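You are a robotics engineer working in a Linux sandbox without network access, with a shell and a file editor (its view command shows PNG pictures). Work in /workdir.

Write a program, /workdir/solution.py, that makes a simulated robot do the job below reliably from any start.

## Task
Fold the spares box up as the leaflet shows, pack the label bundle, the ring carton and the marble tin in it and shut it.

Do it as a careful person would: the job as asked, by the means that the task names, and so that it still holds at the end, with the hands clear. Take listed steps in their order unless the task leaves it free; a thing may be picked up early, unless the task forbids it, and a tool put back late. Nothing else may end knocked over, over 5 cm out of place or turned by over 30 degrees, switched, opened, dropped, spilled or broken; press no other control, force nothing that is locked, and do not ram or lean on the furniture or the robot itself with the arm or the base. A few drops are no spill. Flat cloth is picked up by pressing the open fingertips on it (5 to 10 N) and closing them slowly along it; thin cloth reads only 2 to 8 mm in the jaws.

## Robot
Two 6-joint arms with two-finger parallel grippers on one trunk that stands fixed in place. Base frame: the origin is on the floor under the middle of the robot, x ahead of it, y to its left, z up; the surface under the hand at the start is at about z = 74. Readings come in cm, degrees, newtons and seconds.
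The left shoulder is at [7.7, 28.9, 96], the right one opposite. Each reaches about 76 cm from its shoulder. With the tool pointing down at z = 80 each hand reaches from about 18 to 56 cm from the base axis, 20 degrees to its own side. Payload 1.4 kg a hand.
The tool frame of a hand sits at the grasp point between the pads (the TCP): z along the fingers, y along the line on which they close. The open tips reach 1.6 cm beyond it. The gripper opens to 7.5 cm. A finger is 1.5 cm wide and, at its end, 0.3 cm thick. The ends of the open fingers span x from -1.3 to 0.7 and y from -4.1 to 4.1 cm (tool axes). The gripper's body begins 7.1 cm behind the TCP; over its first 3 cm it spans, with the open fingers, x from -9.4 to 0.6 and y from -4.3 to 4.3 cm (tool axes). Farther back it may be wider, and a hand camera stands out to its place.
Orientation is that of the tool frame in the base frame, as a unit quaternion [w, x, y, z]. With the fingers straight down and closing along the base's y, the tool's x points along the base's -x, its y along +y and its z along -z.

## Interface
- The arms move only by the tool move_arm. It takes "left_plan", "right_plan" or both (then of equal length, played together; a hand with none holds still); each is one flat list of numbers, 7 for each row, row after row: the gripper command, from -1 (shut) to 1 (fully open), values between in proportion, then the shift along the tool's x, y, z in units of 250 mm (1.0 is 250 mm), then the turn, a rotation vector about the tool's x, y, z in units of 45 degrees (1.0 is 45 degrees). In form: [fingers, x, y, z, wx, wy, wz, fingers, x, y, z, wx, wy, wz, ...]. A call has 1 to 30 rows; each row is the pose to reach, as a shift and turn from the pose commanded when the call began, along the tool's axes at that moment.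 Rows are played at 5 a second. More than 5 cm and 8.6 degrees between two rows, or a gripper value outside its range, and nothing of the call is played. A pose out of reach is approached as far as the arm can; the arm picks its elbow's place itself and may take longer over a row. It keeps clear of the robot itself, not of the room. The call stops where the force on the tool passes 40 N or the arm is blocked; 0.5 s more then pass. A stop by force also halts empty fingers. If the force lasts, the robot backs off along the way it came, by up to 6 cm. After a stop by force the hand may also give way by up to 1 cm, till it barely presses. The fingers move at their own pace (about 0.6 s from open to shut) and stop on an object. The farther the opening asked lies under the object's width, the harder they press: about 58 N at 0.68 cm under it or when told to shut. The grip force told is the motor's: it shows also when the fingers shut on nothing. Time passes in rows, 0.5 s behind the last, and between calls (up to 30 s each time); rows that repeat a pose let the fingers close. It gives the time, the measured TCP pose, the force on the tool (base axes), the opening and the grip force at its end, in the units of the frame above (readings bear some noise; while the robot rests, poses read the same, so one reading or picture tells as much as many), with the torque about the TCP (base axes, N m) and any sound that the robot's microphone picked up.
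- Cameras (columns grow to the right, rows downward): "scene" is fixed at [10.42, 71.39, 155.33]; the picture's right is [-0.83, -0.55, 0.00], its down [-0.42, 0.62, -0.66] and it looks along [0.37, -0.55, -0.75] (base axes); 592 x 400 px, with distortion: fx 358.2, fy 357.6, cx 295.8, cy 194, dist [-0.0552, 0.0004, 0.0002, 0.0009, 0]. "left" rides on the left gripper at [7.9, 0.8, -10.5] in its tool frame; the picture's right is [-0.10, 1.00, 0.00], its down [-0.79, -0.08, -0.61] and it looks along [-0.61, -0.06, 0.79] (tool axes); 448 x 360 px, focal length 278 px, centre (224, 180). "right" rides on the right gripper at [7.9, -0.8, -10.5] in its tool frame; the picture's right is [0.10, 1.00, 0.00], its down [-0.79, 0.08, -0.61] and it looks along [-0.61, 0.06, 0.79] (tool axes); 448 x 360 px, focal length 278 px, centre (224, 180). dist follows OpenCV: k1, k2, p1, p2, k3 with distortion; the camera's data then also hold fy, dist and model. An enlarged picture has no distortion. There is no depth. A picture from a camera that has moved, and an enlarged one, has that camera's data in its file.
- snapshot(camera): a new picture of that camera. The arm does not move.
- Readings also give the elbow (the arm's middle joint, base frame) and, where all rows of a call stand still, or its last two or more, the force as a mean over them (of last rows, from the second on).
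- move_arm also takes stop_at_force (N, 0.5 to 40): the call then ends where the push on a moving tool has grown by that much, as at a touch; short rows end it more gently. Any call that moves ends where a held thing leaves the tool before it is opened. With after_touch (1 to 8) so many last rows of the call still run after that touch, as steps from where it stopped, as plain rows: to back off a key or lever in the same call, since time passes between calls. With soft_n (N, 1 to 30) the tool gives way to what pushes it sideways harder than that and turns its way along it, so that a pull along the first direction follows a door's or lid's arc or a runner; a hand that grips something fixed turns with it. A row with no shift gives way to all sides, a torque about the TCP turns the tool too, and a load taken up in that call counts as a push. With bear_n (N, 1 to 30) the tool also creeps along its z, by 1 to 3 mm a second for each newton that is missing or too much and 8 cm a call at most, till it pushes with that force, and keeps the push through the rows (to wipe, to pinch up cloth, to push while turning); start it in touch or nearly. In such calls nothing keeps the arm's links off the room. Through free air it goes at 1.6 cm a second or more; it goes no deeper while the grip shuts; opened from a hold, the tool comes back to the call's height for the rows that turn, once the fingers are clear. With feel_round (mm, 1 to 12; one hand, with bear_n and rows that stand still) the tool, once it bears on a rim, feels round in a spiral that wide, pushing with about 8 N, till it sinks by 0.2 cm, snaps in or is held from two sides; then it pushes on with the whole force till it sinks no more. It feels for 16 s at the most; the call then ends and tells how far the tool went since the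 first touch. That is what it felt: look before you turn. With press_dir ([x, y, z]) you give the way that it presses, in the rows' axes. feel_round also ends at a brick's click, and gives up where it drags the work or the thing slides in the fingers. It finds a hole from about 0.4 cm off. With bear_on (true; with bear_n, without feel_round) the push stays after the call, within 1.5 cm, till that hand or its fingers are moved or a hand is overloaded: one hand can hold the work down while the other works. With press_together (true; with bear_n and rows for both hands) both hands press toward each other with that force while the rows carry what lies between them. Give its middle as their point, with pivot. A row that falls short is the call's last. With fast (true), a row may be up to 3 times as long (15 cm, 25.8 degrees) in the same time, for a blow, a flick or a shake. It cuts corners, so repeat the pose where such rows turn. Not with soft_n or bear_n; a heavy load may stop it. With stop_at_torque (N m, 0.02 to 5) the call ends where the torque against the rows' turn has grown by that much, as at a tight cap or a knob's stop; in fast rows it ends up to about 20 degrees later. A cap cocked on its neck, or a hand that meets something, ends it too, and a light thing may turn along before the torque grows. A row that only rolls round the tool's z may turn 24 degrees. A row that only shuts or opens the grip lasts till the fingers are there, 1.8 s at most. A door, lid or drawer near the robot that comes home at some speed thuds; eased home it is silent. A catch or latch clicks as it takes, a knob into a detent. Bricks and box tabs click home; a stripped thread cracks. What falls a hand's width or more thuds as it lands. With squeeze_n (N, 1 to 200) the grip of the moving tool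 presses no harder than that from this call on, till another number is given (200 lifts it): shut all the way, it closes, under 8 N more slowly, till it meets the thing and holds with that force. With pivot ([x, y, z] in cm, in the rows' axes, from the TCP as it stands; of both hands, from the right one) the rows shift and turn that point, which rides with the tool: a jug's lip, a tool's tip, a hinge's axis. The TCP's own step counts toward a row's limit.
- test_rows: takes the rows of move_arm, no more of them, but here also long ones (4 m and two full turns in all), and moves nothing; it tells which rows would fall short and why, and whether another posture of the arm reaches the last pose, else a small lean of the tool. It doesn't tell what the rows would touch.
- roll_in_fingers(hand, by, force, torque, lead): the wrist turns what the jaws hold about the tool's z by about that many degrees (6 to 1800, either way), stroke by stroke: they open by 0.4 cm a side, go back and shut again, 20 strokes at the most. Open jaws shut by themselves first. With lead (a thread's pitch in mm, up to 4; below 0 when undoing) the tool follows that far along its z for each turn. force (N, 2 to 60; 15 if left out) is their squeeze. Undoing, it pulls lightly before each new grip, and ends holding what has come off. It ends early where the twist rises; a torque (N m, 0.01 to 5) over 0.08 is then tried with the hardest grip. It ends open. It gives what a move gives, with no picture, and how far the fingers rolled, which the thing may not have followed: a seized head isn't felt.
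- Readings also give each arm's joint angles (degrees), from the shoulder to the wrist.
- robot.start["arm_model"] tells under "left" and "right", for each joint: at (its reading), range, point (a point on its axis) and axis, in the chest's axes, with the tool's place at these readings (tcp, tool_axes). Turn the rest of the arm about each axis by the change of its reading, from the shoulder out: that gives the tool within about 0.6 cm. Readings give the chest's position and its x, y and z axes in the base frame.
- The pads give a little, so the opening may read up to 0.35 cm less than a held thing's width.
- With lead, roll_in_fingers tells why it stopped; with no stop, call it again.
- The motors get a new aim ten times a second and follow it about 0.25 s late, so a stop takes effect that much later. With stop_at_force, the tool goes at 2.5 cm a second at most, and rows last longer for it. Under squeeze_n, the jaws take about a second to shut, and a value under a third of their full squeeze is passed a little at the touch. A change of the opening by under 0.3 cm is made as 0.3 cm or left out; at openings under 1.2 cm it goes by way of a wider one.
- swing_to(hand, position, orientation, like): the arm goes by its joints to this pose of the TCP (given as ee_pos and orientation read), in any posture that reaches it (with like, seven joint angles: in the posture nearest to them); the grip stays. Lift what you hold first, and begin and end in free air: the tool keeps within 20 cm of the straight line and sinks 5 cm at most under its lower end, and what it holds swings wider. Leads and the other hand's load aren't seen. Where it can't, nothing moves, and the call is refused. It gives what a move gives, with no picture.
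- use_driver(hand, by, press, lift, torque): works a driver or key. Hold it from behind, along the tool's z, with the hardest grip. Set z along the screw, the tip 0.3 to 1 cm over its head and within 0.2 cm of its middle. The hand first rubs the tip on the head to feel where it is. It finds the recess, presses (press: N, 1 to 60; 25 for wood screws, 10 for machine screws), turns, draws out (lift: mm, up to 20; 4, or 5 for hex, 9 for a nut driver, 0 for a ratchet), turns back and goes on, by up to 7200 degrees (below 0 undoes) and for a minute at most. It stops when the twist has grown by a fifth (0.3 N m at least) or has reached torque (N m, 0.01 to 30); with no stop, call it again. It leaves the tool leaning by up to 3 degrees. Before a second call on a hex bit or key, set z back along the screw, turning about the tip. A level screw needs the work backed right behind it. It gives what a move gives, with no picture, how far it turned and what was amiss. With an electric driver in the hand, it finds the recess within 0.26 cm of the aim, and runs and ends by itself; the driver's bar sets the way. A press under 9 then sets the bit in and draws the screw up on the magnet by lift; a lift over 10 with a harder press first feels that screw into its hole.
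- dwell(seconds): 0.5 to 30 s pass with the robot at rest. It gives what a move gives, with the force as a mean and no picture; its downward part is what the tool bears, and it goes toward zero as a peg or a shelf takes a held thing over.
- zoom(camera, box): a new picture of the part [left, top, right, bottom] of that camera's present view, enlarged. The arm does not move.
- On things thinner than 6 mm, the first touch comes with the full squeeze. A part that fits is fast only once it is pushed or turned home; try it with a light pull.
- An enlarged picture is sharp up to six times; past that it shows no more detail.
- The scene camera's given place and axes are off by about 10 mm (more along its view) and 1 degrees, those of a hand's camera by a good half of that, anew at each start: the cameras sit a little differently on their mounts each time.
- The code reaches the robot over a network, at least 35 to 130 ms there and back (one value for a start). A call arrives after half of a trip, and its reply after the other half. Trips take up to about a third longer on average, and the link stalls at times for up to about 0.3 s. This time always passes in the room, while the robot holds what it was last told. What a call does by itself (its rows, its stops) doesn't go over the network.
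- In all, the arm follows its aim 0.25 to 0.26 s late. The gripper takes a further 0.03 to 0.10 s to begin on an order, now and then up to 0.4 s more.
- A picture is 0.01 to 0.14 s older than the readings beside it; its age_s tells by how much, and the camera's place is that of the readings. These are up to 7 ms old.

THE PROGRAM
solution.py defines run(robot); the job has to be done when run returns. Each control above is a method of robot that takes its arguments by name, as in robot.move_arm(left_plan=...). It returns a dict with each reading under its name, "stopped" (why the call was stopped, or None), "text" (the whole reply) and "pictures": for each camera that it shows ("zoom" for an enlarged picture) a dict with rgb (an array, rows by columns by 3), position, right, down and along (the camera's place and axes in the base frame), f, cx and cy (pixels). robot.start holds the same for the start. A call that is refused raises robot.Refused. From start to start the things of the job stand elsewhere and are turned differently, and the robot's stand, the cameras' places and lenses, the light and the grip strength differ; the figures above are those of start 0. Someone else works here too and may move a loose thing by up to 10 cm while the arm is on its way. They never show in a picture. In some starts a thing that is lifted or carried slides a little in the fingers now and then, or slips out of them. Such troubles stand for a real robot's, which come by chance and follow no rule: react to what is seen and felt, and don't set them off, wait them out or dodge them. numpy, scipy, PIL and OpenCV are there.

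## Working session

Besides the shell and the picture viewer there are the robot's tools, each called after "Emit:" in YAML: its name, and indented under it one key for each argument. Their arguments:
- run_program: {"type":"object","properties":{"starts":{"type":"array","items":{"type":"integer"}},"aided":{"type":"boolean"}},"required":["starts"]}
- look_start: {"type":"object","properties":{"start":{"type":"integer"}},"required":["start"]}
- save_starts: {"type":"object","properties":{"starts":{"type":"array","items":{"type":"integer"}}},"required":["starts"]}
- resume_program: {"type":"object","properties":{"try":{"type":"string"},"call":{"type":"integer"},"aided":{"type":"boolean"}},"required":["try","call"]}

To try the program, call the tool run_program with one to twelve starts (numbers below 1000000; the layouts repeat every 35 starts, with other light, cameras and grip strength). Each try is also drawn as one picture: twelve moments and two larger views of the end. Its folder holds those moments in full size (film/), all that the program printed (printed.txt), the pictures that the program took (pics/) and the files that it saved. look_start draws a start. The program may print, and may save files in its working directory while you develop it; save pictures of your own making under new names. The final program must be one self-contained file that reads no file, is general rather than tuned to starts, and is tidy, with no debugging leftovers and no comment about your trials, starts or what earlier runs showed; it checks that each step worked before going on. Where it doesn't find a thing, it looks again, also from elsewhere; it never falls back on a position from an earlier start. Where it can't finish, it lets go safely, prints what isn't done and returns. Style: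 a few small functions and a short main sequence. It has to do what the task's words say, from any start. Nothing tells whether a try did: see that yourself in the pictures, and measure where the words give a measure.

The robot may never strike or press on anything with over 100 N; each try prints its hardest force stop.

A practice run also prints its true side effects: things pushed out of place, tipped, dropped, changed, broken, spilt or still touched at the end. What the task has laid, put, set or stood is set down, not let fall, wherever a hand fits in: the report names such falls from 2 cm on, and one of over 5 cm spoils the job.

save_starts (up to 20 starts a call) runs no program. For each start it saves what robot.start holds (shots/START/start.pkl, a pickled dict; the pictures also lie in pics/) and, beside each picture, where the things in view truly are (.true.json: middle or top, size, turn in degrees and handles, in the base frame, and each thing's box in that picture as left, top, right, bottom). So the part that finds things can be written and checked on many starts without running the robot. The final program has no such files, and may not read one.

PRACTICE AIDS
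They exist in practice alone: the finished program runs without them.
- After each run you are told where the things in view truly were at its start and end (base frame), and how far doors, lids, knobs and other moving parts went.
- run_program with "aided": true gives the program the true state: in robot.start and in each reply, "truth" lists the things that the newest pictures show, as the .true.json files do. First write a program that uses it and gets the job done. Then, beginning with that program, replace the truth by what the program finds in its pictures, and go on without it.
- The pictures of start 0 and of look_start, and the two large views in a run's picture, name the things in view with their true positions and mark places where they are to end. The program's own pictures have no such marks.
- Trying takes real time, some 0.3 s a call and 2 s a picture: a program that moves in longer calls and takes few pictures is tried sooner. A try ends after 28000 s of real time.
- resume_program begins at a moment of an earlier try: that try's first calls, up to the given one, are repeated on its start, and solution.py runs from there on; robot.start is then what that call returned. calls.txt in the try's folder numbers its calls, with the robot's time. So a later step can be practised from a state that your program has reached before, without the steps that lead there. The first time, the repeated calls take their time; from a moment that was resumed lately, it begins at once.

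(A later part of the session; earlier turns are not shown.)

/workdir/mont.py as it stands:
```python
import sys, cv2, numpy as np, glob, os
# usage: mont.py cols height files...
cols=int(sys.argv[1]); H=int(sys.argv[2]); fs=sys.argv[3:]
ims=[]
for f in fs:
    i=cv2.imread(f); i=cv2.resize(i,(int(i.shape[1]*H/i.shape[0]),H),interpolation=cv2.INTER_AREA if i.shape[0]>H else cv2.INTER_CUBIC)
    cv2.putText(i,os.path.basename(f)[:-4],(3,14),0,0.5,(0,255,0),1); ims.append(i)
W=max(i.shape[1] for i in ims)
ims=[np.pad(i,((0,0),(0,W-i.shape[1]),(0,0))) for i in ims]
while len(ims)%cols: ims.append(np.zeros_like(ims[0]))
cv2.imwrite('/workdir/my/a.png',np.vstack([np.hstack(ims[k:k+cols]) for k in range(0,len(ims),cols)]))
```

```bash
cd /workdir; cat parts/1_geo.py parts/3_ctl.py
```

```text
"""Fold the spares box as its leaflet shows, pack the three things in it and shut it.

Lengths are in cm, angles in degrees, forces in N. The box frame has its origin under the middle
of the box's floor, x across the box and y toward the lid.
"""
from collections import namedtuple

import cv2
import numpy as np
from scipy.optimize import least_squares
from scipy.spatial.transform import Rotation

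TABLE = 74.0
UP = np.array([0.0, 0.0, 1.0])


class Stuck(Exception):
    """A step of the job could not be done."""


# ---------------------------------------------------------------- frames

def turn(vector):
    """The rotation matrix of a rotation vector."""
    return Rotation.from_rotvec(np.radians(vector)).as_matrix()


def turned(matrix):
    """The rotation vector of a rotation matrix."""
    return np.degrees(Rotation.from_matrix(matrix).as_rotvec())


def heading(angle):
    return np.array([np.cos(np.radians(angle)), np.sin(np.radians(angle)), 0.0])


def bearing(vector):
    return np.degrees(np.arctan2(vector[1], vector[0]))


def wrap(angle):
    return (angle + 180) % 360 - 180


class Frame:
    """A rigid motion; call it to map points."""

    def __init__(self, R=np.eye(3), t=(0, 0, 0)):
        self.R, self.t = np.asarray(R, float), np.asarray(t, float)

    def __call__(self, *point):
        return np.asarray(point[0] if len(point) == 1 else point, float) @ self.R.T + self.t

    def __matmul__(self, other):
        return Frame(self.R @ other.R, self(other.t))

    @property
    def inv(self):
        return Frame(self.R.T, -self.R.T @ self.t)

    @property
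    def yaw(self):
        return bearing(self.R[:, 0])

    def toward(self, other, share):
        return Frame(self.R @ turn(share * turned(self.R.T @ other.R)), self.t + share * (other.t - self.t))


def on_table(x, y, yaw):
    return Frame(turn(yaw * UP), (x, y, TABLE))


def pointing(roll, lean=0.0, toward=0.0):
    """Fingers down with the tool's x along the bearing roll, their tips then swung toward a bearing."""
    return turn(lean * heading(toward - 90)) @ turn(roll * UP) @ np.diag([1.0, -1.0, -1.0])


# ---------------------------------------------------------------- the arms' geometry

SHOULDER = {"left": np.array([6.0, 30.0, 96.0]), "right": np.array([6.0, -30.0, 96.0])}
UPPER_ARM, FOREARM, WRIST, CRANK = 26.4, 25.22, 7.39, 13.76
HAND = np.array([4.43, 0.0, 16.63])
LOWEST = np.array([-140, -88, 22, -88, -88, -118])
HIGHEST = np.array([140, 118, 175, 88, 88, 118])
HAND_CORNERS = np.array([(x, s * y, z) for s in (-1, 1) for x, y, z in (
    (0.6, 4, 1.6), (0.6, 6.2, -4), (-9.2, 6.2, -4), (-9.2, 6.2, -7), (0.6, 6.2, -7), (9.5, 2, -10.5))])
CHEST = (16.6, 88)


def joints_for(side, tool):
    """The joint angles that give a tool frame; a place out of reach gives a straight arm."""
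    wrist = tool(-HAND) - SHOULDER[side]
    swing = bearing(wrist)
    out, along = heading(swing), tool.R[:, 2]
    pitch = np.arctan2(along @ out, along[2]) % (2 * np.pi)
    r, z = wrist @ out - 2.0 - WRIST * np.sin(pitch), wrist[2] - WRIST * np.cos(pitch)
    elbow = np.arccos(np.clip((r * r + z * z - UPPER_ARM ** 2 - FOREARM ** 2) / (2 * UPPER_ARM * FOREARM), -1, 1))
    lift = np.arctan2(r, z) - np.arctan2(FOREARM * np.sin(elbow), UPPER_ARM + FOREARM * np.cos(elbow))
    normal = out * np.cos(pitch) - UP * np.sin(pitch)
    roll = np.arctan2(np.cross(normal, tool.R[:, 0]) @ along, normal @ tool.R[:, 0])
    tilt = np.arcsin(np.clip(along @ heading(swing + 90), -1, 1))
    return np.degrees([0, lift, elbow, pitch - lift - elbow, tilt, roll]) + [swing, 0, CRANK, -CRANK, 0, 0]


def chain(side, joints):
    """The tool frame at these joint angles, each joint's axis and a point on it."""
    out, across = heading(joints[0]), heading(joints[0] + 90)
    pitch, (tilt, roll) = sum(joints[1:4]), np.radians(joints[4:])

    def way(angle):
        return out * np.sin(np.radians(angle)) + UP * np.cos(np.radians(angle))

    links = [SHOULDER[side], 2.0 * out, UPPER_ARM * way(joints[1]), FOREARM * way(joints[1] + joints[2] - CRANK),
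             WRIST * way(pitch), np.zeros(3)]
    points, normal = np.cumsum(links, axis=0), way(pitch + 90)
    z = way(pitch) * np.cos(tilt) + across * np.sin(tilt)
    x = normal * np.cos(roll) + np.cross(z, normal) * np.sin(roll)
    R = np.column_stack([x, np.cross(z, x), z])
    return Frame(R, points[-1] + R @ HAND), np.array([UP, across, across, across, -normal, z]), points


def leeway(side, tool):
    """How far the joints stay from their limits at this tool frame."""
    joints = joints_for(side, tool)
    return min(np.min(joints - LOWEST), np.min(HIGHEST - joints))


def clear_of_chest(tool):
    """The tool frame, moved forward as far as the robot needs to keep the hand off its chest."""
    corners = tool(HAND_CORNERS)
    return Frame(t=(np.max(CHEST[0] - corners[corners[:, 2] < CHEST[1], 0], initial=0), 0, 0)) @ tool


# ---------------------------------------------------------------- moving the arms

OPEN = 7.5
TIP = 1.6
MOST_GIVE = 11.8
STIFFNESS = np.array([80.0, 80.0, 80.0, 12.0, 10.0, 10.0])
FLAW_SPREAD = np.array([2, 2, 2, 3.5, 3, 3] + [0.7] * 3 + [0.6] * 3 + [1.2, 1.2, 0.5, 0.4])
Way = namedtuple("Way", "tool width push step")


def way(point, R, width=OPEN, finger=0, push=(0, 0, 0), step=2.5):
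    """A waypoint with a fingertip (finger -1 or 1 along the tool's y; 0 for their middle) at a point.

    There the hand is to push with the given force; it gets there in rows of step cm.
    """
    return Way(Frame(R, point - R @ (0, finger * width / 2, TIP)), width, np.asarray(push, float), step)


def pose_in(reply, side):
    w, x, y, z = reply[side + "_orientation"]
    return Frame(Rotation.from_quat([x, y, z, w]).as_matrix(), reply[side + "_ee_pos"])


def outreach(joints):
    return (UPPER_ARM * np.sin(np.radians(joints[1])) + FOREARM * np.sin(np.radians(joints[1] + joints[2] - CRANK))) / 40


def bent(joints, flaws):
    """How far the true joint angles lie from their readings."""
    return flaws[:6] + np.eye(6)[1] * (0.9 + flaws[15]) * outreach(joints)


def true_tool(side, joints, flaws):
    return Frame(t=flaws[12:15]) @ chain(side, joints + bent(joints, flaws))[0]


class Arm:
    """One arm: its readings, its commanded pose and the flaws that set the true hand apart from the readings.

    The flaws are six joint offsets, the camera's shift and turn on its mount, the arm's shift and its sag.
    """

    def __init__(self, side, start):
        self.side, self.flaws, self.slack = side, np.zeros(len(FLAW_SPREAD)), np.zeros(6)
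        self.mount = pose_in(start, side).inv @ stated_camera(start["pictures"][side])
        self.read(start)
        self.restart()

    def read(self, reply):
        self.joints = joints_for(self.side, pose_in(reply, self.side))
        self.width, self.force = reply[self.side + "_gripper_width"], np.array(reply[self.side + "_force"])

    def restart(self):
        """Take the present pose as the commanded one."""
        self.command = chain(self.side, self.joints)[0]
        self.goal = Way(self.tool, self.width, np.zeros(3), 1.0)

    @property
    def tool(self):
        return true_tool(self.side, self.joints, self.flaws)

    @property
    def camera(self):
        return self.tool @ nudged(self.mount, self.flaws[6:12])

    def tip(self, finger=0):
        return self.tool(0, finger * self.width / 2, TIP)

    def unwound(self, route):
        """The route with a waypoint halfway through each big turn, so that the wrist goes the way round that it can."""
        ways = []
        for start, goal in zip([self.goal, *route], route):
            if np.linalg.norm(turned(start.tool.R.T @ goal.tool.R)) > 100:
                halfway = chain(self.side, (joints_for(self.side, start.tool) + joints_for(self.side, goal.tool)) / 2)[0]
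                ways.append(goal._replace(tool=Frame(halfway.R, (start.tool.t + goal.tool.t) / 2)))
            ways.append(goal)
        return ways

    def counts(self, route):
        """The number of rows for each leg of a route."""
        legs = [(start.tool.inv @ goal.tool, goal.step) for start, goal in zip([self.goal, *route], route)]
        return [int(max(np.linalg.norm(leg.t), np.linalg.norm(turned(leg.R)) / 2.7) / step) + 1 for leg, step in legs]

    def rows(self, route, counts):
        """Commanded poses that lead along the route, with the joints' friction and give allowed for."""
        rows, reached = [(self.command, self.goal.width)], self.joints
        for goal, count in zip(route, counts):
            start, self.goal = self.goal, goal
            for share in np.arange(1, count + 1) / count:
                joints = joints_for(self.side, Frame(t=-self.flaws[12:15]) @ start.tool.toward(goal.tool, share))
                joints -= bent(joints, self.flaws)
                self.slack, reached = np.clip(self.slack + (joints - reached) / 0.2, -1, 1), joints
                tool, axes, points = chain(self.side, joints)
                torques = np.cross(axes, tool(0, 0, TIP) - points) @ (start.push + share * (goal.push - start.push)) / 100
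                friction = np.array([0.25, 0.3 + 1.1 * outreach(joints), 0.75, 0.8, 0.8, 0.9])
                give = np.degrees(torques / STIFFNESS)
                give *= MOST_GIVE / max(MOST_GIVE, *abs(give), np.linalg.norm(chain(self.side, joints + give)[0].t - tool.t))
                aim = joints + self.slack * friction + give
                aim, last = clear_of_chest(chain(self.side, np.clip(aim, LOWEST + 1, HIGHEST - 1))[0]), rows[-1][0]
                parts = int(max(np.linalg.norm(aim.t - last.t) / 4.9, np.linalg.norm(turned(last.R.T @ aim.R)) / 8.5)) + 1
                rows += [(last.toward(aim, k / parts), start.width + share * (goal.width - start.width))
                         for k in range(1, parts + 1)]
        return rows[1:]

    def plan(self, rows):
        numbers = []
        for pose, width in rows:
            step = self.command.inv @ pose
            numbers += [np.clip(2 * width / OPEN - 1, -1, 1), *step.t / 25, *turned(step.R) / 45]
        self.command = rows[-1][0]
        return [float(number) for number in numbers]


class Bench:
    """The robot, with what is known of the box: its place and its hinge angles."""

    def __init__(self, robot):
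        self.robot, self.box, self.angles = robot, None, {}
        self.left, self.right = Arm("left", robot.start), Arm("right", robot.start)

    def take(self, reply):
        for arm in (self.left, self.right):
            arm.read(reply)
        return reply

    def move(self, arm, *route, **options):
        return self.move_both({arm: arm.unwound(route)}, **options)

    def move_both(self, routes, in_step=False, **options):
        counts = {arm: arm.counts(route) for arm, route in routes.items()}
        rows = {arm: arm.rows(route, np.max(list(counts.values()), 0) if in_step else counts[arm])
                for arm, route in routes.items()}
        count, told = max(map(len, rows.values())), ""
        for first in range(0, count, 30):
            plans = {arm.side + "_plan": arm.plan((own + own[-1:] * count)[first:min(first + 30, count)])
                     for arm, own in rows.items()}
            reply = self.take(self.robot.move_arm(**plans, **options))
            if reply["stopped"] or "short by" in reply["text"]:
                for arm in routes:
                    arm.restart()
                raise Stuck(reply["stopped"] or "a pose was out of reach")
            told += reply["text"]
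        return told

    def wait(self, seconds):
        return self.take(self.robot.dwell(seconds=seconds))

    def picture(self, camera):
        return self.robot.snapshot(camera=camera)["pictures"][camera]
```

```bash
cd /workdir; cat parts/5_fold.py parts/6_lid.py
```

```text
# ---------------------------------------------------------------- folding

def hinge_frame(bench, name, along):
    """A frame on the table under a flat panel's hinge: x away from the panel, y along the hinge."""
    panel = PANELS[name]
    axis = np.array([*panel.axis, 0.0])
    return bench.box @ Frame(np.column_stack([np.cross(axis, UP), axis, UP]), (*panel.hinge, 0) + along * axis)


def aside(bench, arm, goal):
    """A waypoint like goal, but on the arm's own side of the box, out of the other hand's way."""
    x, y, z = goal.tool.t
    y = max(y, bench.box.t[1] + 14) if arm.side == "left" else min(y, bench.box.t[1] - 17)
    place = np.array([np.clip(x, 30, 44), y, max(z, TABLE + 11)])
    swing = bearing(place - SHOULDER[arm.side]) - bearing(goal.tool.t - SHOULDER[arm.side])
    return Way(Frame(turn(swing * UP) @ goal.tool.R, place), goal.width, np.zeros(3), 3)


def come_in(bench, arm, *route, **options):
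    bench.move(arm, aside(bench, arm, route[0]), *route, **options)


def let_go(bench, *arms, height=7.5):
    """Ease the hands' push, take them straight up to a height over the table, and then aside."""
    routes = {}
    for arm in arms:
        here, goal = arm.tool, arm.goal
        above = Way(Frame(t=max(0, TABLE + height - arm.tip()[2]) * UP) @ here, goal.width, np.zeros(3), 1.5)
        routes[arm] = [*[Way(here, goal.width, goal.push * share, 1) for share in (0.6, 0.3, 0)], above, aside(bench, arm, above)]
    bench.move_both(routes, in_step=True)


def hold_down(bench, arm, spot, roll, force, width=5.0, lean=0, toward=None, brace=(0, 0)):
    """Press the card to the table at a spot (box frame) with the fingertips, and stay so."""
    point, roll = bench.box((*spot, CARD)[:3]), bench.box.yaw + roll
    R = reaching(arm, point, roll, roll + 180 if toward is None else bench.box.yaw + toward, lean)
    come_in(bench, arm, way(point + 9 * UP, R, width), way(point + 2 * UP, R, width), way(point, R, width, push=-3 * UP, step=0.7),
            *[way(point, R, width, push=bench.box.R @ (*brace, -force) * share) for share in (0.5, 0.75, 1, 1)])


class Lever:
    """The rear finger of an open hand at work on a panel, placed by its distance from the hinge and its height."""

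    def __init__(self, bench, arm, hinge, length, roll, effort, grip, lean=8):
        self.bench, self.arm, self.hinge, self.length, self.effort, self.grip = bench, arm, hinge, length, effort, grip
        self.roll, self.lean, self.finger = roll, lean, -np.sign(roll)

    def at(self, u, z, forward=0, up=0, step=1.0, width=OPEN, lean=0):
        R = self.hinge.R @ pointing(self.roll, self.lean + lean)
        return way(self.hinge(u, 0, z), R, width, self.finger, self.hinge.R @ (forward, 0, up), step)

    def tip(self):
        return self.hinge.inv(self.arm.tip(self.finger))[::2]

    def move(self, *route):
        self.bench.move(self.arm, *route)

    def meet_edge(self):
        """Set the fingertip on the table and bring its pad hard against the panel's edge."""
        at, length = self.at, self.length
        self.move(at(-1.1 - length, 1.3), *[at(-1.1 - length, 0, 0, -3, 0.5)] * 2)
        u, z = self.tip()
        floor, press = (z, -2) if z > -0.6 else (-0.9, 0)
        for forward in (6, 8, 9):
            self.move(*[at(u + 0.5, floor, forward * share, press) for share in (0.5, 1, 1)])
            u = self.tip()[0]
            if u > -0.7 - length:
                break
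        self.move(*[at(u, floor - 0.3, self.grip * share, 1.5 * press) for share in (0.6, 0.9, 0.9)])

    def pry(self):
        """Lift the flat panel by the friction of the pad on its edge; gives the height to which it held."""
        at, length, grip, lift, angle = self.at, self.length, self.grip, 0.6 * self.effort, 0
        self.meet_edge()
        u, z = self.tip()
        shift = u + length

        def on_edge(angle):
            c, s, up = np.cos(np.radians(angle)), np.sin(np.radians(angle)), np.interp(angle, (0, 2, 12), (-1.5, 1, lift))
            return at(shift - length * c, z + length * s, grip * c + up * s, up * c - 0.7 * grip * s)

        for stage in np.split(42 * np.linspace(0, 1, 24) ** 1.3, (13, 19)):
            self.move(*map(on_edge, stage))
            u, rise = self.tip() - (0, z)
            if np.hypot(min(u - shift, 0), rise) < length - 1.1 or u - shift > 1.5 - length * np.cos(np.radians(stage[-1])):
                self.move(at(u - 1, 4.5))
                break
            angle = np.degrees(np.arcsin(np.clip(rise / length, 0, 0.9)))
            shift, lift = u + length * np.cos(np.radians(angle)), lift + np.clip(0.15 * (stage[-1] - angle), -1, 1)
        self.hinge = self.hinge @ Frame(t=(np.clip(shift - 0.3, -1.5, 1.5), 0, 0))
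        self.move(at(-1.2 - length, 0.6 * self.tip()[1]))
        return length * np.sin(np.radians(angle))

    def behind(self, angle, force, step=0.8):
        """The waypoint at which the finger, from behind the panel, holds it at this angle."""
        c, s, late = np.cos(np.radians(angle)), np.sin(np.radians(angle)), np.clip((angle - 45) / 40, 0, 1)
        edge = np.array([-self.length * c, max(self.length * s - 1.3, 0.1)])
        face = (self.length - 1.1) * np.array([-c, s]) + (-0.15 * s, CARD / 2 - 0.15 * c)
        along = np.interp(angle, (25, 60), (5, 0))
        return self.at(*(edge + late * (face - edge)), force * s + along * c, force * c - along * s / 2, step,
                       np.interp(angle, (45, 85, 140, 170), (OPEN, 3, 3, 2)), np.interp(angle, (85, 160), (0, 14)))

    def angle(self):
        u, z = self.tip()
        return np.degrees(np.arctan2(z - CARD / 2, -u))

    def loosen(self):
        """Pry the flat panel up till its edge stays off the table."""
        come_in(self.bench, self.arm, self.at(2 - self.length, 8, step=2.5, width=3), self.at(1 - self.length, 3.5, step=2, width=5))
        for attempt in range(4):
            if self.pry() > 2.2:
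                break
        return self

    def fold(self, end, seconds):
        """Fold the loosened panel to the angle end, hold it there, and let it spring back."""
        force, done = self.effort, min(88, end - 15)
        angles = [angle for angle in (6, 9, 12, 15, 19, 24, 30, 37, 45, 52, 60, 67, 74, 81) if angle < done]
        self.move(self.at(-0.9 - self.length, 0.1), *[self.behind(angle, force * min(1, angle / 60)) for angle in (*angles, done, done)])
        for goal in (*np.linspace(done, end, 3)[1:], end):
            force += np.clip(0.2 * (done - self.angle()), -2, 2)
            self.move(*[self.behind(angle, force) for angle in (*np.linspace(done, goal, 4)[1:], goal)])
            done = goal
        self.bench.wait(seconds)
        self.move(*[self.behind(end * (0.55 + 0.45 * share), 0.5 * force * share, 1.2) for share in np.linspace(1, 0, 6)])


def fold_side(bench, s, end, seconds):
    if s < 0:
        hold_down(bench, bench.left, (6, 0), 260, 18, 0, 28, 255, (-5, 0))
        Lever(bench, bench.right, hinge_frame(bench, ("side", s), -4.5), 5.3, -90, 5.3, 10.5).loosen().fold(end, seconds)
    else:
        hold_down(bench, bench.right, (-4.5, 1), 275, 18, 0, 30, 50, (3, 0))
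        Lever(bench, bench.left, hinge_frame(bench, ("side", s), -3), 5.3, 90, 5.3, 10.5).loosen().fold(end, seconds)
    let_go(bench, bench.left, bench.right)


def ear_ways(s, e, angle):
    """The directions (box frame) along an ear at this angle, and in which it swings on."""
    c, n = np.cos(np.radians(angle)), np.sin(np.radians(angle))
    return np.array([-s * n, e * c, 0]), np.array([-s * c, -e * n, 0])


def fold_back_ear(bench, s, end):
    """Sweep a back ear round with the outer fingertip, pushing low so that its side stays upright."""
    def at(angle, rise=0.0, gap=0.0, step=0.8):
        along, ahead = ear_ways(s, 1, angle)
        lean, z, width = (np.interp(angle, (0, 50, 120), values) for values in ((3, 6, 20), (1.3, 1.4, 1.8), (5.5, 3.5, 3)))
        R = pointing(268, lean, bearing(ahead))
        point = (s * 10.15, 7.57, z + rise) + 4.3 * along - (CARD / 2 + gap) * ahead - R @ (0.6, -0.25 * s * (angle > 90), 0)
        return way(bench.box(point), bench.box.R @ R, width, -s, 1.5 * bench.box.R @ ahead * (gap == 0), step)

    swing_ear(bench, bench.left, at, end)


FINGER = np.array([(x, y, -h) for h, back, thick in ((0, -0.7, 0.25), (1.5, -2.3, 0.5)) for x in (0.6, back) for y in (0, thick)])


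def fold_front_ear(bench, s, end):
    """Sweep a front ear round with the inner finger and pinch it toward its side, which the back ear props up."""
    R = reaching(bench.right, bench.box(s * 9, -4, 4), bench.box.yaw + 270, bench.box.yaw + (65 if s > 0 else 90), 10, 15)
    offsets = FINGER * (1, s, 1) @ R.T @ bench.box.R

    def at(angle, rise=0.0, gap=0.0, step=0.8):
        along, ahead = ear_ways(s, -1, angle)
        reach = np.interp(angle, (0, 90, 140), (5.0, 4.2, 4.2))
        point = (s * 10.15, -7.57, 3.5 + 0.7 * rise) + reach * along - (np.max(offsets @ ahead) + CARD / 2 + gap) * ahead
        width = np.clip(10.15 - s * point[0] + np.interp(angle, (80, 125), (2.2, CARD / 2)), 2.0, OPEN)
        return way(bench.box(point), R, width, s, 2 * bench.box.R @ ahead * (gap == 0 and angle < 110), step)

    swing_ear(bench, bench.right, at, end)


def swing_ear(bench, arm, at, end):
    """Take an ear well past square, as it springs back, along the waypoints that at gives for its angles."""
    come_in(bench, arm, at(0, 6.5, 2, 2.5), at(0, gap=2, step=1.5), *map(at, range(0, 46, 15)))
    bench.move(arm, *map(at, (60, 75, 90, 90)))
    bench.move(arm, *map(at, np.linspace(102, end, 5)), at(end), at(end))
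    bench.wait(1)
    bench.move(arm, *[at(angle, gap=0.1, step=1.2) for angle in np.linspace(end, 70, 5)], at(70, 6.5, 0.3, 1.5))


def slope(angle):
    """The direction (inward, up) of a panel that is folded by this angle."""
    return np.array([-np.cos(np.radians(angle)), np.sin(np.radians(angle))])


class Front:
    """The right hand at work on the front wall and its rolled rim; places are (inward, up) from the wall's hinge."""

    def __init__(self, bench, arm):
        self.bench, self.arm, self.hinge = bench, arm, hinge_frame(bench, "front", 2)

    def at(self, place, lean, width, finger=0, push=(0, 0), step=0.8):
        R = self.hinge.R @ turn((0, -lean, 0)) @ pointing(90, 12, -90)
        return way(self.hinge(place[0], 0, place[1]), R, width, finger, self.hinge.R @ (push[0], 0, push[1]), step)

    def move(self, *route, **options):
        self.bench.move(self.arm, *route, **options)

    @staticmethod
    def on_inner(front, top, inner, length):
        return (0, CARD / 2) + 5.33 * slope(front) + 0.69 * slope(front + top) + length * slope(front + top + inner)

    def raise_wall(self):
        """Push the loosened wall up with the back of a finger."""
        def behind(angle, force):
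            return self.at(8.3 * slope(angle), np.interp(angle, (40, 80), (40, 25)), 1.5, 1, force * slope(min(angle + 120, 200)))

        self.move(self.at((-13, 3), 40, 1.5, 1, step=2), self.at((-12, 1.8), 40, 1.5, 1), self.at((-9, 2), 40, 1.5, 1),
                  *[behind(angle, 3) for angle in (*range(17, 95, 7), 94)])
        self.move(*[behind(angle, 0) for angle in (85, 72, 60, 50)], self.at((-9, 9), 25, 1.5, 1, step=2))

    def crease_inner(self):
        """Pinch the inner wall and twist it while pressing down, so that its own crease gives and not the one below."""
        def holding(front, top, inner, share=0.0, width=0, length=2.7, step=0.8):
            return self.at(self.on_inner(front, top, inner, length), 90 - front - top - inner, width, 0, share * np.array([-3, -13]), step)

        come_in(self.bench, self.arm, self.at((-6, 13), 8, 6, step=2), self.at((-5.1, 6.8), 8, 6))
        self.move(*[self.at((-5.1, 6.8), 8, 0)] * 5, squeeze_n=35)
        self.move(holding(25, 38, 15, 0.4), holding(5, 42, 30, 0.9), holding(0, 43, 35, 1))
        for inner in (55, 70, 85):
            self.move(*[holding(0, 43, angle, 1) for angle in (inner - 10, inner, inner)])
        self.move(holding(0, 35, 55, 0.7), holding(30, 28, 42))
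        self.move(*[holding(30, 28, 42, 0, 4)] * 3, holding(30, 28, 42, 0, 4, 7.5, 1.5))

    def roll(self):
        """Stand the wall up with the outer finger, and take the inner wall down over the ears with the inner one."""
        def standing(front, lean, width, force):
            return self.at((0, CARD / 2) + 4.3 * slope(front) - 0.15 * slope(front + 90), lean, width, -1, force * slope(front + 90))

        def rolling(total, force, forward=0):
            inner = max(total - 180, 8)
            tip = self.on_inner(88, total - 88 - inner, inner, 4.0) - 0.15 * slope(total + 90)
            height = np.interp(total, (180, 215, 245, 270), (3.8, 2.5, 1.8, 1.5))
            span = tip - (-0.4, height)
            return self.at(tip, bearing(span), np.linalg.norm(span), 1, force * slope(np.interp(total, (230, 270), (270, 300))) + (forward, 0))

        come_in(self.bench, self.arm, self.at((-8, 9), 30, OPEN, -1, step=2), self.at((-6.5, 3), 35, OPEN, -1, step=1.5), standing(20, 35, OPEN, 0))
        self.move(*[standing(front, lean, OPEN, 0.04 * front) for front, lean in ((35, 35), (50, 38), (65, 44), (78, 52), (85, 52))])
        self.move(*[standing(85, 52, width, 3.4) for width in (6.8, 6.1, 6.1)])
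        for stage in (((150, 0, 3), (160, 1.5, 2), (170, 3, 1)), ((180, 5, 0), (184, 6, 0)), ((175, 2, 1.5), (168, 1.5, 1.5)),
                      ((180, 5, 0), (190, 8, 0), (197, 8, 0)), ((205, 8, 0), (215, 8, 0)), ((225, 7, 0), (235, 6, 0)), ((247, 5, 0), (260, 3, 0))):
            self.move(*[rolling(*step) for step in (*stage, stage[-1])])


def hold_floor(bench):
    hold_down(bench, bench.left, (-2.5, 1.5), 230, 18, 0, 25, 285, (0, -3))
def fold_lid_panel(bench, name, end):
    """Fold a wing or the flap right over onto the lid, so that it springs back to a little past square."""
    holding, along, *working = {
        ("wing", -1): (((1, 19.5), 190, 17.5, 0, 38, 80, (-3, 1)), 23, -90, 4.5, 10),
        ("wing", 1): (((-4, 17.5), 350, 16, 0, 15, 65, (3, 1)), -19.7, 90, 4.5, 9),
        "flap": (((-3, 19.5), 150, 16, 0, 35, 80, (0, 4)), -3, -90, 5.0, 10)}[name]
    lever = Lever(bench, bench.left, hinge_frame(bench, name, along), 4.45, *working)
    bench.move(bench.left, lever.at(-3, 10, step=3, width=3))
    hold_down(bench, bench.right, *holding)
    lever.loosen().fold(end, 0.5)
    let_go(bench, bench.left, bench.right)


def on_lid(angle, length):
    """A place (inward, up from the back wall's hinge) on the lid when it has swung by this angle; the wall goes first."""
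    return (0, CARD / 2) + 5.29 * slope(min(angle, 90)) + length * slope(angle)


def behind_lid(bench, angle, force=2.0, shift=(0, 0), step=1.2):
    """The waypoint at which the shut fingers hold the lid at this angle from outside."""
    hinge, stand_off = hinge_frame(bench, "back", -2), np.interp(angle, (20, 60, 90, 170), (3.0, 1.2, 0.3, CARD / 2))
    u, z = on_lid(angle, np.interp(angle, (20, 55, 90), (13.2, 12.2, 9.5))) - stand_off * slope(angle + 90) + shift
    forward, up = force * slope(angle + 90)
    R = hinge.R @ pointing(-90, np.interp(angle, (60, 100, 150), (45, 32, 20)))
    return way(hinge(u, 0, z), R, 0, 0, hinge.R @ (forward, 0, up), step)


def raise_lid(bench):
    """Stand the back wall and the lid up, and let them spring back."""
    lever = Lever(bench, bench.left, hinge_frame(bench, "back", -2), 20.2, -90, 2.5, 6, 36)
    bench.move(bench.left, lever.at(-26, 10, step=3), lever.at(-25, 2.5, step=2))
    hold_down(bench, bench.right, (3, -1), 270, 16, 0, 28, 90, (0, 2))
    lever.pry()
    bench.move(bench.left, lever.at(-26, 8, step=2), behind_lid(bench, 13, 0, (-8, 4), 2), behind_lid(bench, 13, 0, (-6, 0.5), 2), behind_lid(bench, 13, 0))
    for stage in ((20, 30, 40, 50), (60, 70, 80, 90), (98, 104, 104)):
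        bench.move(bench.left, *[behind_lid(bench, angle) for angle in stage])
        bench.picture("scene")
    bench.move(bench.left, *[behind_lid(bench, angle, 0) for angle in (90, 75, 60, 45)], behind_lid(bench, 45, 0, (-5, 0), 2), behind_lid(bench, 45, 0, (-6, 8), 3))
    let_go(bench, bench.right)


def over_hinge(bench, angle, forward, down, step=0.8):
    """The waypoint at which the left hand has one finger on the lid and the other behind the back wall."""
    hinge, tip = hinge_frame(bench, "back", -2), on_lid(angle, 4.6) - CARD / 2 * slope(angle + 90)
    span = tip - (-0.2 - np.interp(angle, (115, 150), (1.5, 0)), np.interp(angle, (115, 150, 180), (5.5, 4.2, 3.0)))
    R = hinge.R @ pointing(-90, bearing(span))
    return way(hinge(tip[0], 0, tip[1]), R, np.linalg.norm(span), -1, hinge.R @ (forward, 0, -down), step)


def on_flap(bench, angle, flap, force=0.0, gap=0.0, step=0.8):
    """The waypoint at which the right hand's rear finger holds the lid and its flap at these angles."""
    hinge, inward = hinge_frame(bench, "back", 2), slope(angle + flap + 90)
    (u, z), (forward, up) = on_lid(angle, 14.73) + 2.9 * slope(angle + flap) - (CARD / 2 + gap) * inward, force * inward
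    return way(hinge(u, 0, z), hinge.R @ pointing(-90, 35, 180), 4, -1, hinge.R @ (forward, 0, up), step)


def shut_lid(bench):
    left, right = bench.left, bench.right
    hold_down(bench, right, (10.5, -3.2, 5.45), 180, 10, 0, 43, 90)
    bench.move(left, behind_lid(bench, 40, 0, (-5, 5), 3), behind_lid(bench, 40, 0, (-3, 0), 2), *[behind_lid(bench, angle) for angle in range(40, 101, 10)])
    bench.picture("scene")
    for stage in ((115,), (125, 135), (145,)):
        bench.move(left, *[over_hinge(bench, angle, *(4 * slope(angle + 90) * (1, -1))) for angle in stage])
        bench.picture("scene")
    here = right.tool
    bench.move(right, Way(here, 0, np.zeros(3), 0.5), Way(Frame(t=bench.box.R @ (1, -3, 3)) @ here, 0, np.zeros(3), 1),
               Way(Frame(t=bench.box.R @ (0, -10, 8)) @ here, 0, np.zeros(3), 2), on_flap(bench, 140, 55, 0, 4, 2), on_flap(bench, 145, 55, 0, 0.5))
    bench.picture("scene")
    for angle, flap, force in ((148, 68, 3), (150, 80, 4), (151, 92, 5), (153, 101, 6), (160, 101, 6), (166, 99, 5)):
        bench.move_both({left: [over_hinge(bench, angle, 0.8 * force, 1)], right: [on_flap(bench, angle, flap, force)]}, in_step=True)
        bench.picture("scene")
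    bench.move_both({left: [over_hinge(bench, 168, 2, 5)], right: [on_flap(bench, 166, 92, 0, 0.3), on_flap(bench, 155, 60, 0, 2)]})
    bench.picture("scene")

    def pressing(angle, force):
        u, z = on_lid(angle, 12.5) + (0, CARD / 2)
        return way(hinge_frame(bench, "back", 2)(u, 0, z), bench.box.R @ pointing(180, 20, 90), 0, 0, -force * UP, 0.8)

    bench.move(right, pressing(155, 0))
    for angle, force in ((170, 3), (176, 4), (181, 5), (182, 8)):
        bench.move_both({left: [over_hinge(bench, min(angle, 180), 2, 1)], right: [pressing(angle, force)]}, in_step=True)
        bench.picture("scene")
    bench.move(right, pressing(180, 0), pressing(165, 0))
    bench.picture("scene")
    bench.move(left, Way(Frame(t=bench.box.R @ (0, 2, 2)) @ left.tool, left.goal.width, np.zeros(3), 1))
    bench.picture("scene")
    let_go(bench, left, right, height=14)
```

Emit:
resume_program:
  try: "runs/080_start17"
  call: 246
  aided: true

```text
start 17: the program ran to its end; ended at 763 s after 99 calls; force stops 0; side effects: sp box flap is still touched; picture: runs/086_start17/film.png
truly, at the start (base frame, cm): spares box middle [37.7, 15.2, 74.1], turned -9.0 degrees; label bundle middle [38.2, -11.5, 74.9], turned -142.0 degrees; spares box inside top [37.8, 15.3, 74.3], turned -9.0 degrees; ring carton middle [27.7, -28.0, 75.0], turned -120.0 degrees; marble tin middle [27.5, -10.7, 75.0], turned -42.0 degrees; spares box back wall middle [39.4, 25.6, 74.1], turned to 0.0 degrees (shut 90.0, open 0.0); spares box left side middle [25.1, 17.2, 74.1], turned to 0.0 degrees (shut 90.0, open 0.0); spares box front wall middle [36.1, 4.7, 74.1], turned to -0.0 degrees (shut 90.0, open 0.0); spares box left back ear middle [26.7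, 27.5, 74.1], turned to 0.0 degrees (shut 90.0, open 0.0); spares box wall top middle [35.6, 1.8, 74.1], turned to -0.0 degrees (shut 90.0, open 0.0); spares box right side middle [50.4, 13.2, 74.1], turned to 0.0 degrees (shut 90.0, open 0.0); spares box left front ear middle [23.4, 6.8, 74.1], turned to -0.0 degrees (shut 90.0, open 0.0); spares box inner wall middle [35.1, -1.1, 74.1], turned to 0.0 degrees (shut 90.0, open 0.0); spares box right back ear middle [52.0, 23.6, 74.1], turned to 0.0 degrees (shut 90.0, open 0.0); spares box right front ear middle [48.7, 2.8, 74.1], turned to -0.0 degrees (shut 90.0, open 0.0); spares box lid middle [40.9, 35.6, 74.1], turned to 0.0 degrees (shut 90.0, open 0.0)
truly, at the end (base frame, cm): spares box middle [36.0, -6.9, 74.2], turned -12.0 degrees; label bundle middle [37.4, -17.4, 74.9], turned 168.0 degrees; spares box inside top [36.0, -6.8, 74.3], turned -12.0 degrees; ring carton middle [27.7, -28.0, 75.0], turned -120.0 degrees; marble tin middle [26.2, -15.9, 75.0], turned -35.0 degrees; spares box lid flap middle [40.0, 12.4, 92.3], turned to 44.5 degrees (shut 90.0, open 0.0); spares box lid middle [39.2, 8.5, 84.1], turned to 7.3 degrees (shut 90.0, open 0.0); spares box wall top middle [34.4, -14.4, 79.5], turned to 90.1 degrees (shut 90.0, open 0.0); spares box left lid wing middle [29.6, 9.1, 85.5], turned to 94.8 degrees (shut 90.0, open 0.0); spares box right front ear middle [41.5, -15.8, 76.8], turned to 89.6 degrees (shut 90.0, open 0.0); spares box inner wall middle [34.5, -14.0, 76.8], turned to 89.2 degrees (shut 90.0, open 0.0); spares box front wall middle [34.3, -14.7, 76.8], turned to 89.5 degrees (shut 90.0, open 0.0); spares box right side middle [45.9, -9.0, 76.8], turned to 89.2 degrees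 (shut 90.0, open 0.0); spares box right lid wing middle [48.1, 5.2, 85.5], turned to 98.1 degrees (shut 90.0, open 0.0); spares box right back ear middle [44.7, -0.8, 76.8], turned to 86.3 degrees (shut 90.0, open 0.0); spares box back wall middle [38.0, 2.6, 76.1], turned to 47.3 degrees (shut 90.0, open 0.0)
truly, parts that move: spares box back wall turns from 90 (shut) to 0 (open) degrees: 0 at the start, 0 to 90.5 on the way, 47.3 at the end; spares box left side turns from 90 (shut) to 0 (open) degrees: 0 at the start, 0 to 89.2 on the way, 89.2 at the end; spares box front wall turns from 90 (shut) to 0 (open) degrees: -0 at the start, -0 to 89.5 on the way, 89.5 at the end; spares box left back ear turns from 90 (shut) to 0 (open) degrees: 0 at the start, 0 to 120.7 on the way, 87.3 at the end; spares box wall top turns from 90 (shut) to 0 (open) degrees: -0 at the start, -0 to 90.1 on the way, 90.1 at the end; spares box right side turns from 90 (shut) to 0 (open) degrees: 0 at the start, 0 to 89.2 on the way, 89.2 at the end; spares box left front ear turns from 90 (shut) to 0 (open) degrees: -0 at the start, -0 to -0 on the way, -0 at the end; spares box inner wall turns from 90 (shut) to 0 (open) degrees: 0 at the start, 0 to 89.2 on the way, 89.2 at the end
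```

```bash
cd /workdir; cat dev.py; cat last.sh; cat parts/4_cal.py
```

```text
import sys,pickle,numpy as np,cv2,traceback,time
import core; from core import *
np.set_printoptions(precision=2,suppress=True,linewidth=200)
_log=open('log.txt','w')
def log(*a): print(*a,file=_log,flush=True)
def fm(v): return ','.join('%.1f'%x for x in v)
class D: truth={}; verbose=True; last=None; n0=0
def short(n): return ''.join(w[0] for w in n.split())+('d' if n=='lid' else '')
def tru(r):
    T={t['name'].replace('spares box ',''):t for t in r.get('truth',[])}
    if T: D.now=T; D.truth.update(T)
def angs():
    x=D.now.get('spares box'); s=f"[{fm(x['centre'][:2])} {x['yaw']:g}{' T%g'%x['tilt'] if x['tilt'] else ''}] " if x else ''
    ch=[]
    for n,t in D.now.items():
        if 'now' in t and abs(t['now']-D.shown.get(n,0))>0.9: ch.append(short(n)+'=%.0f'%t['now']); D.shown[n]=t['now']
    if s==D.shown.get(0): s=''
    elif s: D.shown[0]=s
    return s+' '.join(ch)
D.shown={}; D.now={}
_take=Bench.take; _mb=Bench.move_both; _pic=Bench.picture; _wait=Bench.wait
def ideal(a):
    j=joints_for(a.side,a.goal.tool); return j-bent(j,a.flaws)
def take(b,r):
    tru(r); D.last=r; _take(b,r)
    for l in r['text'].split('\n'):
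        if any(w in l.lower() for w in ('click','thud','sound','crack','heard')): log('SOUND',l[:150])
    if MOCK:
        for a in (b.left,b.right): a.joints=ideal(a)
    return r
def caller():
    f=sys._getframe(2)
    while f.f_code.co_name=='move': f=f.f_back
    return f.f_code.co_name[:9]
def mb(b,routes,**k):
    try: told=_mb(b,routes,**k)
    except Stuck as e: log('STUCK',str(e)[:200],[l[-110:] for l in D.last['text'].split('\n') if 'short' in l]); why(b,routes); raise
    if D.verbose and b.box is not None:
        log(D.n0+b.robot._n,caller(),*[f"{a.side[0]} {fm(b.box.inv(a.tip()))} e{fm(b.box.R.T@(a.tip()-a.goal.tool(0,0,TIP)))} F{','.join('%.0f'%v for v in b.box.R.T@a.force)} w{a.width:.1f}" for a in routes],angs())
    return told
D.rows={}; _plan=Arm.plan
def plan(a,rows): D.rows[a.side]=rows; return _plan(a,rows)
Arm.plan=plan
def why(b,routes):
    import re,coll; m=re.search(r'\(row (\d+): the arm would meet',D.last['text'])
    if not m: return
    P={a.side:(D.rows[a.side][int(m.group(1))-1] if a in routes else D.rows[a.side][-1])[0] for a in (b.left,b.right)}
    log('model gap',coll.dist(*[coll.parts(h,P[h].t,P[h].R,7.5) for h in P]),*[h[0]+' '+fm(P[h].t)+' j'+fm(joints_for(h,P[h])) for h in P])
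def pic(b,c):
    r=b.robot.snapshot(camera=c); tru(r); p=r['pictures'][c]
    D.pics.append(dict(cam=c,pic=p,camera=getattr(b,c).camera if c!='scene' else None,box=b.box,angles=dict(b.angles),truth=dict(D.now),n=D.n0+b.robot._n,hands={a.side:(a.tool,a.width) for a in (b.left,b.right)}))
    x=angs()
    if x and D.verbose: log('  pic',x)
    return p
def wait(b,s):
    r=_wait(b,s)
    if D.verbose: log('wait',angs())
    return r
D.pics=[]
Bench.take=take; Bench.move_both=mb; Bench.picture=pic; Bench.wait=wait
def see(b,tag='',c=(0,0,3),r=20):
    p=D.scene; Y=stated_camera(p).inv(b.box(*c)); u,v=pixels(p,Y); w=p['f']*r/Y[2]
    x=b.robot.zoom(camera='scene',box=[int(max(0,u-w)),int(max(0,v-w*.67)),int(min(592,u+w)),int(min(400,v+w*.67))]); tru(x)
    if not MOCK: D.pics.append(dict(cam='zoom',pic=x['pictures']['zoom'],box=b.box,angles=dict(b.angles),truth=dict(D.truth),n=D.n0+b.robot._n,hands={a.side:(a.tool,a.width) for a in (b.left,b.right)}))
    log('see',tag,angs())
def state(tag=''): log(tag,{short(n):round(t['now']) for n,t in D.truth.items() if abs(t.get('now',0))>.9})
def save(b,tag):
    r=b.robot; b.robot=None; n=D.n0+r._n; pickle.dump((b,D.scene,n,D.truth),open(f'ck_{tag}.pkl','wb')); b.robot=r; log('CK',tag,n)
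def load(robot,path,call=None):
    b,D.scene,n,D.truth=pickle.load(open('/workdir/'+path,'rb')); b.robot=robot; D.n0=(call or n)-robot._n-1; b.take(robot.start); return b
def fresh(robot):
    D.scene=robot.start['pictures']['scene']; tru(robot.start); return Bench(robot)
def truebox(b):
    t=D.truth['spares box']; return on_table(*t['centre'][:2],t['yaw'])
def guard(f):
    def run(robot):
        try: f(robot)
        except Exception: log(*[f'{f.name}:{f.lineno}' for f in traceback.extract_tb(sys.exc_info()[2])][1:],repr(sys.exc_info()[1])[:200])
        pickle.dump(D.pics,open('pics.pkl','wb'))
    return run
def mockup(b):
    import os
    b.box=on_table(float(os.environ.get('XC',37.5)),float(os.environ.get('YC',15)),0); park(b,b.left,b.right)
    if not os.environ.get('FF'): core.STIFFNESS[:]=1e9
MOCK=sys.argv[0].endswith('mock.py')

NAMES={'front wall':'front','wall top':'top','inner wall':'inner','back wall':'back','lid':'lid'}
def tname(n):
    w=n.split(); sg=-1 if 'left' in w else 1
    if 'side' in w: return ('side',sg)
    if 'ear' in w: return ('ear',sg,-1 if 'front' in w else 1)
    if 'wing' in w: return ('wing',sg)
    if 'flap' in w: return 'flap'
    return NAMES.get(n)
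def tangles(T=None): return {tname(n):t['now'] for n,t in (T or D.truth).items() if 'now' in t and tname(n)}
def cheat(b,tag=''):
    if MOCK: return
    see(b,tag)
    if not hasattr(b,'off'): b.off=b.box@truebox(b).inv; log('off',fm(b.box.t-truebox(b).t),b.box.yaw-truebox(b).yaw)
    b.box=b.off@truebox(b); b.angles=tangles()
d=$(ls -d /workdir/runs/* | tail -1); cat $d/log.txt
if [ -n "$1" ]; then python3 /workdir/mont.py $1 $2 $(ls $d/pics/*.png | grep -v '/000_' | tail -n ${3:-12}); fi
# ---------------------------------------------------------------- finding the blank and gauging the arms

FINGERTIPS = np.array([[0.55, -3.97, 1.4], [0.55, 3.97, 1.4]])
PARKED = {"left": (31, 39, 91), "right": (31, -34, 91)}
GAUGE_VIEWS = {
    "left": [(50, 22, 81, 165, 30, -100), (33, 32, 81, 140, 35, 110), (31, 35, 84, 100, 25, -40), (31, 7, 84, 85, 30, -70),
             (32, -2, 84, 125, 25, 40), (30, 15, 81, 200, 35, -140), (35, 18, 81, 245, 25, 60), (44, 35, 87, 270, 15, 110)],
    "right": [(49, -16, 88, 245, 25, 100), (42, 1, 82, 295, 25, 130), (30, -5, 80, 320, 35, 110), (29, -8, 83, 275, 25, 70),
              (36, -13, 83, 225, 25, 60), (34, 2, 82, 240, 30, 0), (40, 14, 80, 220, 30, 100), (31, 9, 85, 155, 10, 40)],
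}


def park(bench, *arms):
    """Take the hands up and then back to their own sides."""
    routes = {}
    for arm in arms:
        tool, place = arm.goal.tool, np.array(PARKED[arm.side])
        routes[arm] = [way(np.r_[tool(0, 0, TIP)[:2], max(tool.t[2], 86)], tool.R, arm.goal.width),
                       way(place, pointing(bearing(place - SHOULDER[arm.side]) + 180), step=3)]
    bench.move_both(routes)


def sight(bench, arm, picture, sweep):
    """Where the picture of the flat blank puts the arm's camera in the box frame, and how firmly; None if unclear."""
    rough, frames = aim_camera(picture, bench.box.inv @ arm.camera, sweep), folded({})
    x, information, matched = fit_edges(picture, lambda x: (nudged(rough, x), frames), [2] * 3 + [4] * 3, (14, 8, 5, 3, 3))
    if len(matched) < 60:
        return None
    doubt = np.linalg.inv(information + 1e-3 * np.eye(6)) + np.diag([0.08] * 3 + [0.15] * 3) ** 2
    return arm.joints, nudged(rough, x), np.linalg.cholesky(np.linalg.inv(doubt)).T


def solve_flaws(bench, arm, sights, pictures, box_spread):
    """Fit the arm's flaws and the box's place to these sights; gives the number of sights that agree."""
    tips = fingertip_pixels(pictures) if len(pictures) > 5 else None
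    spread = np.r_[FLAW_SPREAD, box_spread * np.array([1, 1, 2])]

    def box_at(x):
        return on_table(*(bench.box.t[:2] + x[16:18]), bench.box.yaw + x[18])

    def misses(x):
        mount, parts = nudged(arm.mount, x[6:12]), []
        for joints, seen, weight in sights:
            camera = box_at(x).inv @ true_tool(arm.side, joints, x) @ mount
            parts.append(weight @ np.r_[camera.t - seen.t, turned(camera.R @ seen.R.T)])
        if tips is not None:
            parts.append(1.5 * (pixels(pictures[0], mount.inv(FINGERTIPS)) - tips).ravel())
        return np.concatenate(parts + [x / spread])

    x = np.r_[arm.flaws, 0, 0, 0]
    for loss in ("soft_l1", "cauchy"):
        x = least_squares(misses, x, loss=loss, f_scale=1.5, x_scale=spread, ftol=1e-3).x
    agreeing = np.sum(np.abs(misses(x)[:6 * len(sights)]).reshape(-1, 6).max(1) < 4)
    arm.flaws, bench.box = x[:16], box_at(x)
    arm.goal = arm.goal._replace(tool=arm.tool)
    return agreeing


def gauge(bench, arm, box_spread):
    """Look at the flat blank from many sides to learn where the hand truly is."""
    sights, pictures = [], []
    for view in GAUGE_VIEWS[arm.side]:
        bench.move(arm, way(np.array(view[:3]), pointing(*view[3:])))
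        pictures.append(bench.picture(arm.side))
        seen = sight(bench, arm, pictures[-1], 10 if len(sights) < 3 else 5)
        if seen:
            sights.append(seen)
            agreeing = solve_flaws(bench, arm, sights, pictures, box_spread)
    if len(sights) < 5 or agreeing < 5:
        raise Stuck(f"the {arm.side} hand's camera doesn't make out the blank")


def reaching(arm, point, roll=None, toward=None, least=0, margin=22):
    """An orientation with the least lean at which the arm reaches the point in comfort."""
    outward = bearing(point - SHOULDER[arm.side])
    for lean in range(least, 50, 3):
        R = pointing(outward + 180 if roll is None else roll, lean, outward if toward is None else toward)
        if joints_for(arm.side, Frame(t=-arm.flaws[12:15]) @ way(point, R).tool)[2] > LOWEST[2] + margin:
            break
    return R


def view_blank(bench, arm, box_spread=2.5):
    """Look down on the flat blank; tells whether it lies about where expected."""
    point = bench.box(-3, 9, 17) if arm.side == "left" else bench.box(-3, -15, 15)
    point[0] = max(point[0], 31)
    bench.move(arm, way(point, reaching(arm, point, margin=35), step=3))
    picture = bench.picture(arm.side)
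    seen = sight(bench, arm, picture, 10)
    return seen is not None and solve_flaws(bench, arm, [seen], [picture], box_spread) == 1


def find_blank(bench):
    pictures = bench.robot.start["pictures"]
    for attempt in range(3):
        guesses = [search_blank(picture, stated_camera(picture)) for picture in pictures.values()]
        for bench.box, score in sorted(guesses, key=lambda guess: -guess[1]):
            if score > 0.3 and abs(bench.box.yaw) < 70 and view_blank(bench, bench.left):
                return
        bench.move(bench.left, way(np.array([34 + 5 * attempt, 26 - 12 * attempt, 96]), pointing(180)))
        pictures = {camera: bench.picture(camera) for camera in ("scene", "left")}
    raise Stuck("the box's blank wasn't found")


def slide(bench, spots, target, press=7):
    """Slide the card to a new place under the shut fingers, which press on spots of it (box frame)."""
    places = [bench.box.toward(target, share) for share in np.linspace(0, 1, 6)]

    def at(arm, box, height, push=(0, 0, 0), step=1.0):
        return way(box(*spots[arm], height), reaching(arm, box(*spots[arm], 4)), 0, 0, push, step)

    bench.move_both({arm: [at(arm, places[0], 8, step=3), at(arm, places[0], 2, step=2), at(arm, places[0], 0, -4 * UP, 0.7)]
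                     for arm in spots})
    routes = {}
    for arm, spot in spots.items():
        level, shift = arm.tip()[2] - TABLE, target(*spot, 0) - bench.box(*spot, 0)
        push = press * (0.6 * shift / max(np.linalg.norm(shift), 1.0) - UP)
        routes[arm] = [at(arm, places[0], level, -press * UP)] + [at(arm, box, level, push) for box in places + places[-1:] * 2]
    bench.move_both(routes, in_step=True)
    bench.move_both({arm: [Way(arm.tool, 0, -2 * UP, 1), Way(Frame(t=8 * UP) @ arm.tool, 0, np.zeros(3), 2)] for arm in spots})
    bench.box = target


def lay_out(bench, target):
    """Bring the flat blank to where both hands can work on it."""
    for attempt in range(4):
        if np.linalg.norm((bench.box.t - target.t) * (1, 0.5, 0)) < 0.8 and abs(bench.box.yaw - target.yaw) < 2.5:
            return
        if attempt == 0:
            park(bench, bench.left)
            view_blank(bench, bench.right, 0.1)
        slide(bench, {arm: (np.clip(1.2 * (32 - bench.box(0, y, 0)[0]), 0, 7.5), y)
                      for arm, y in ((bench.left, 18), (bench.right, -16.3))}, target)
        park(bench, bench.right)
        if not view_blank(bench, bench.left):
            raise Stuck("the blank was lost from sight")
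```

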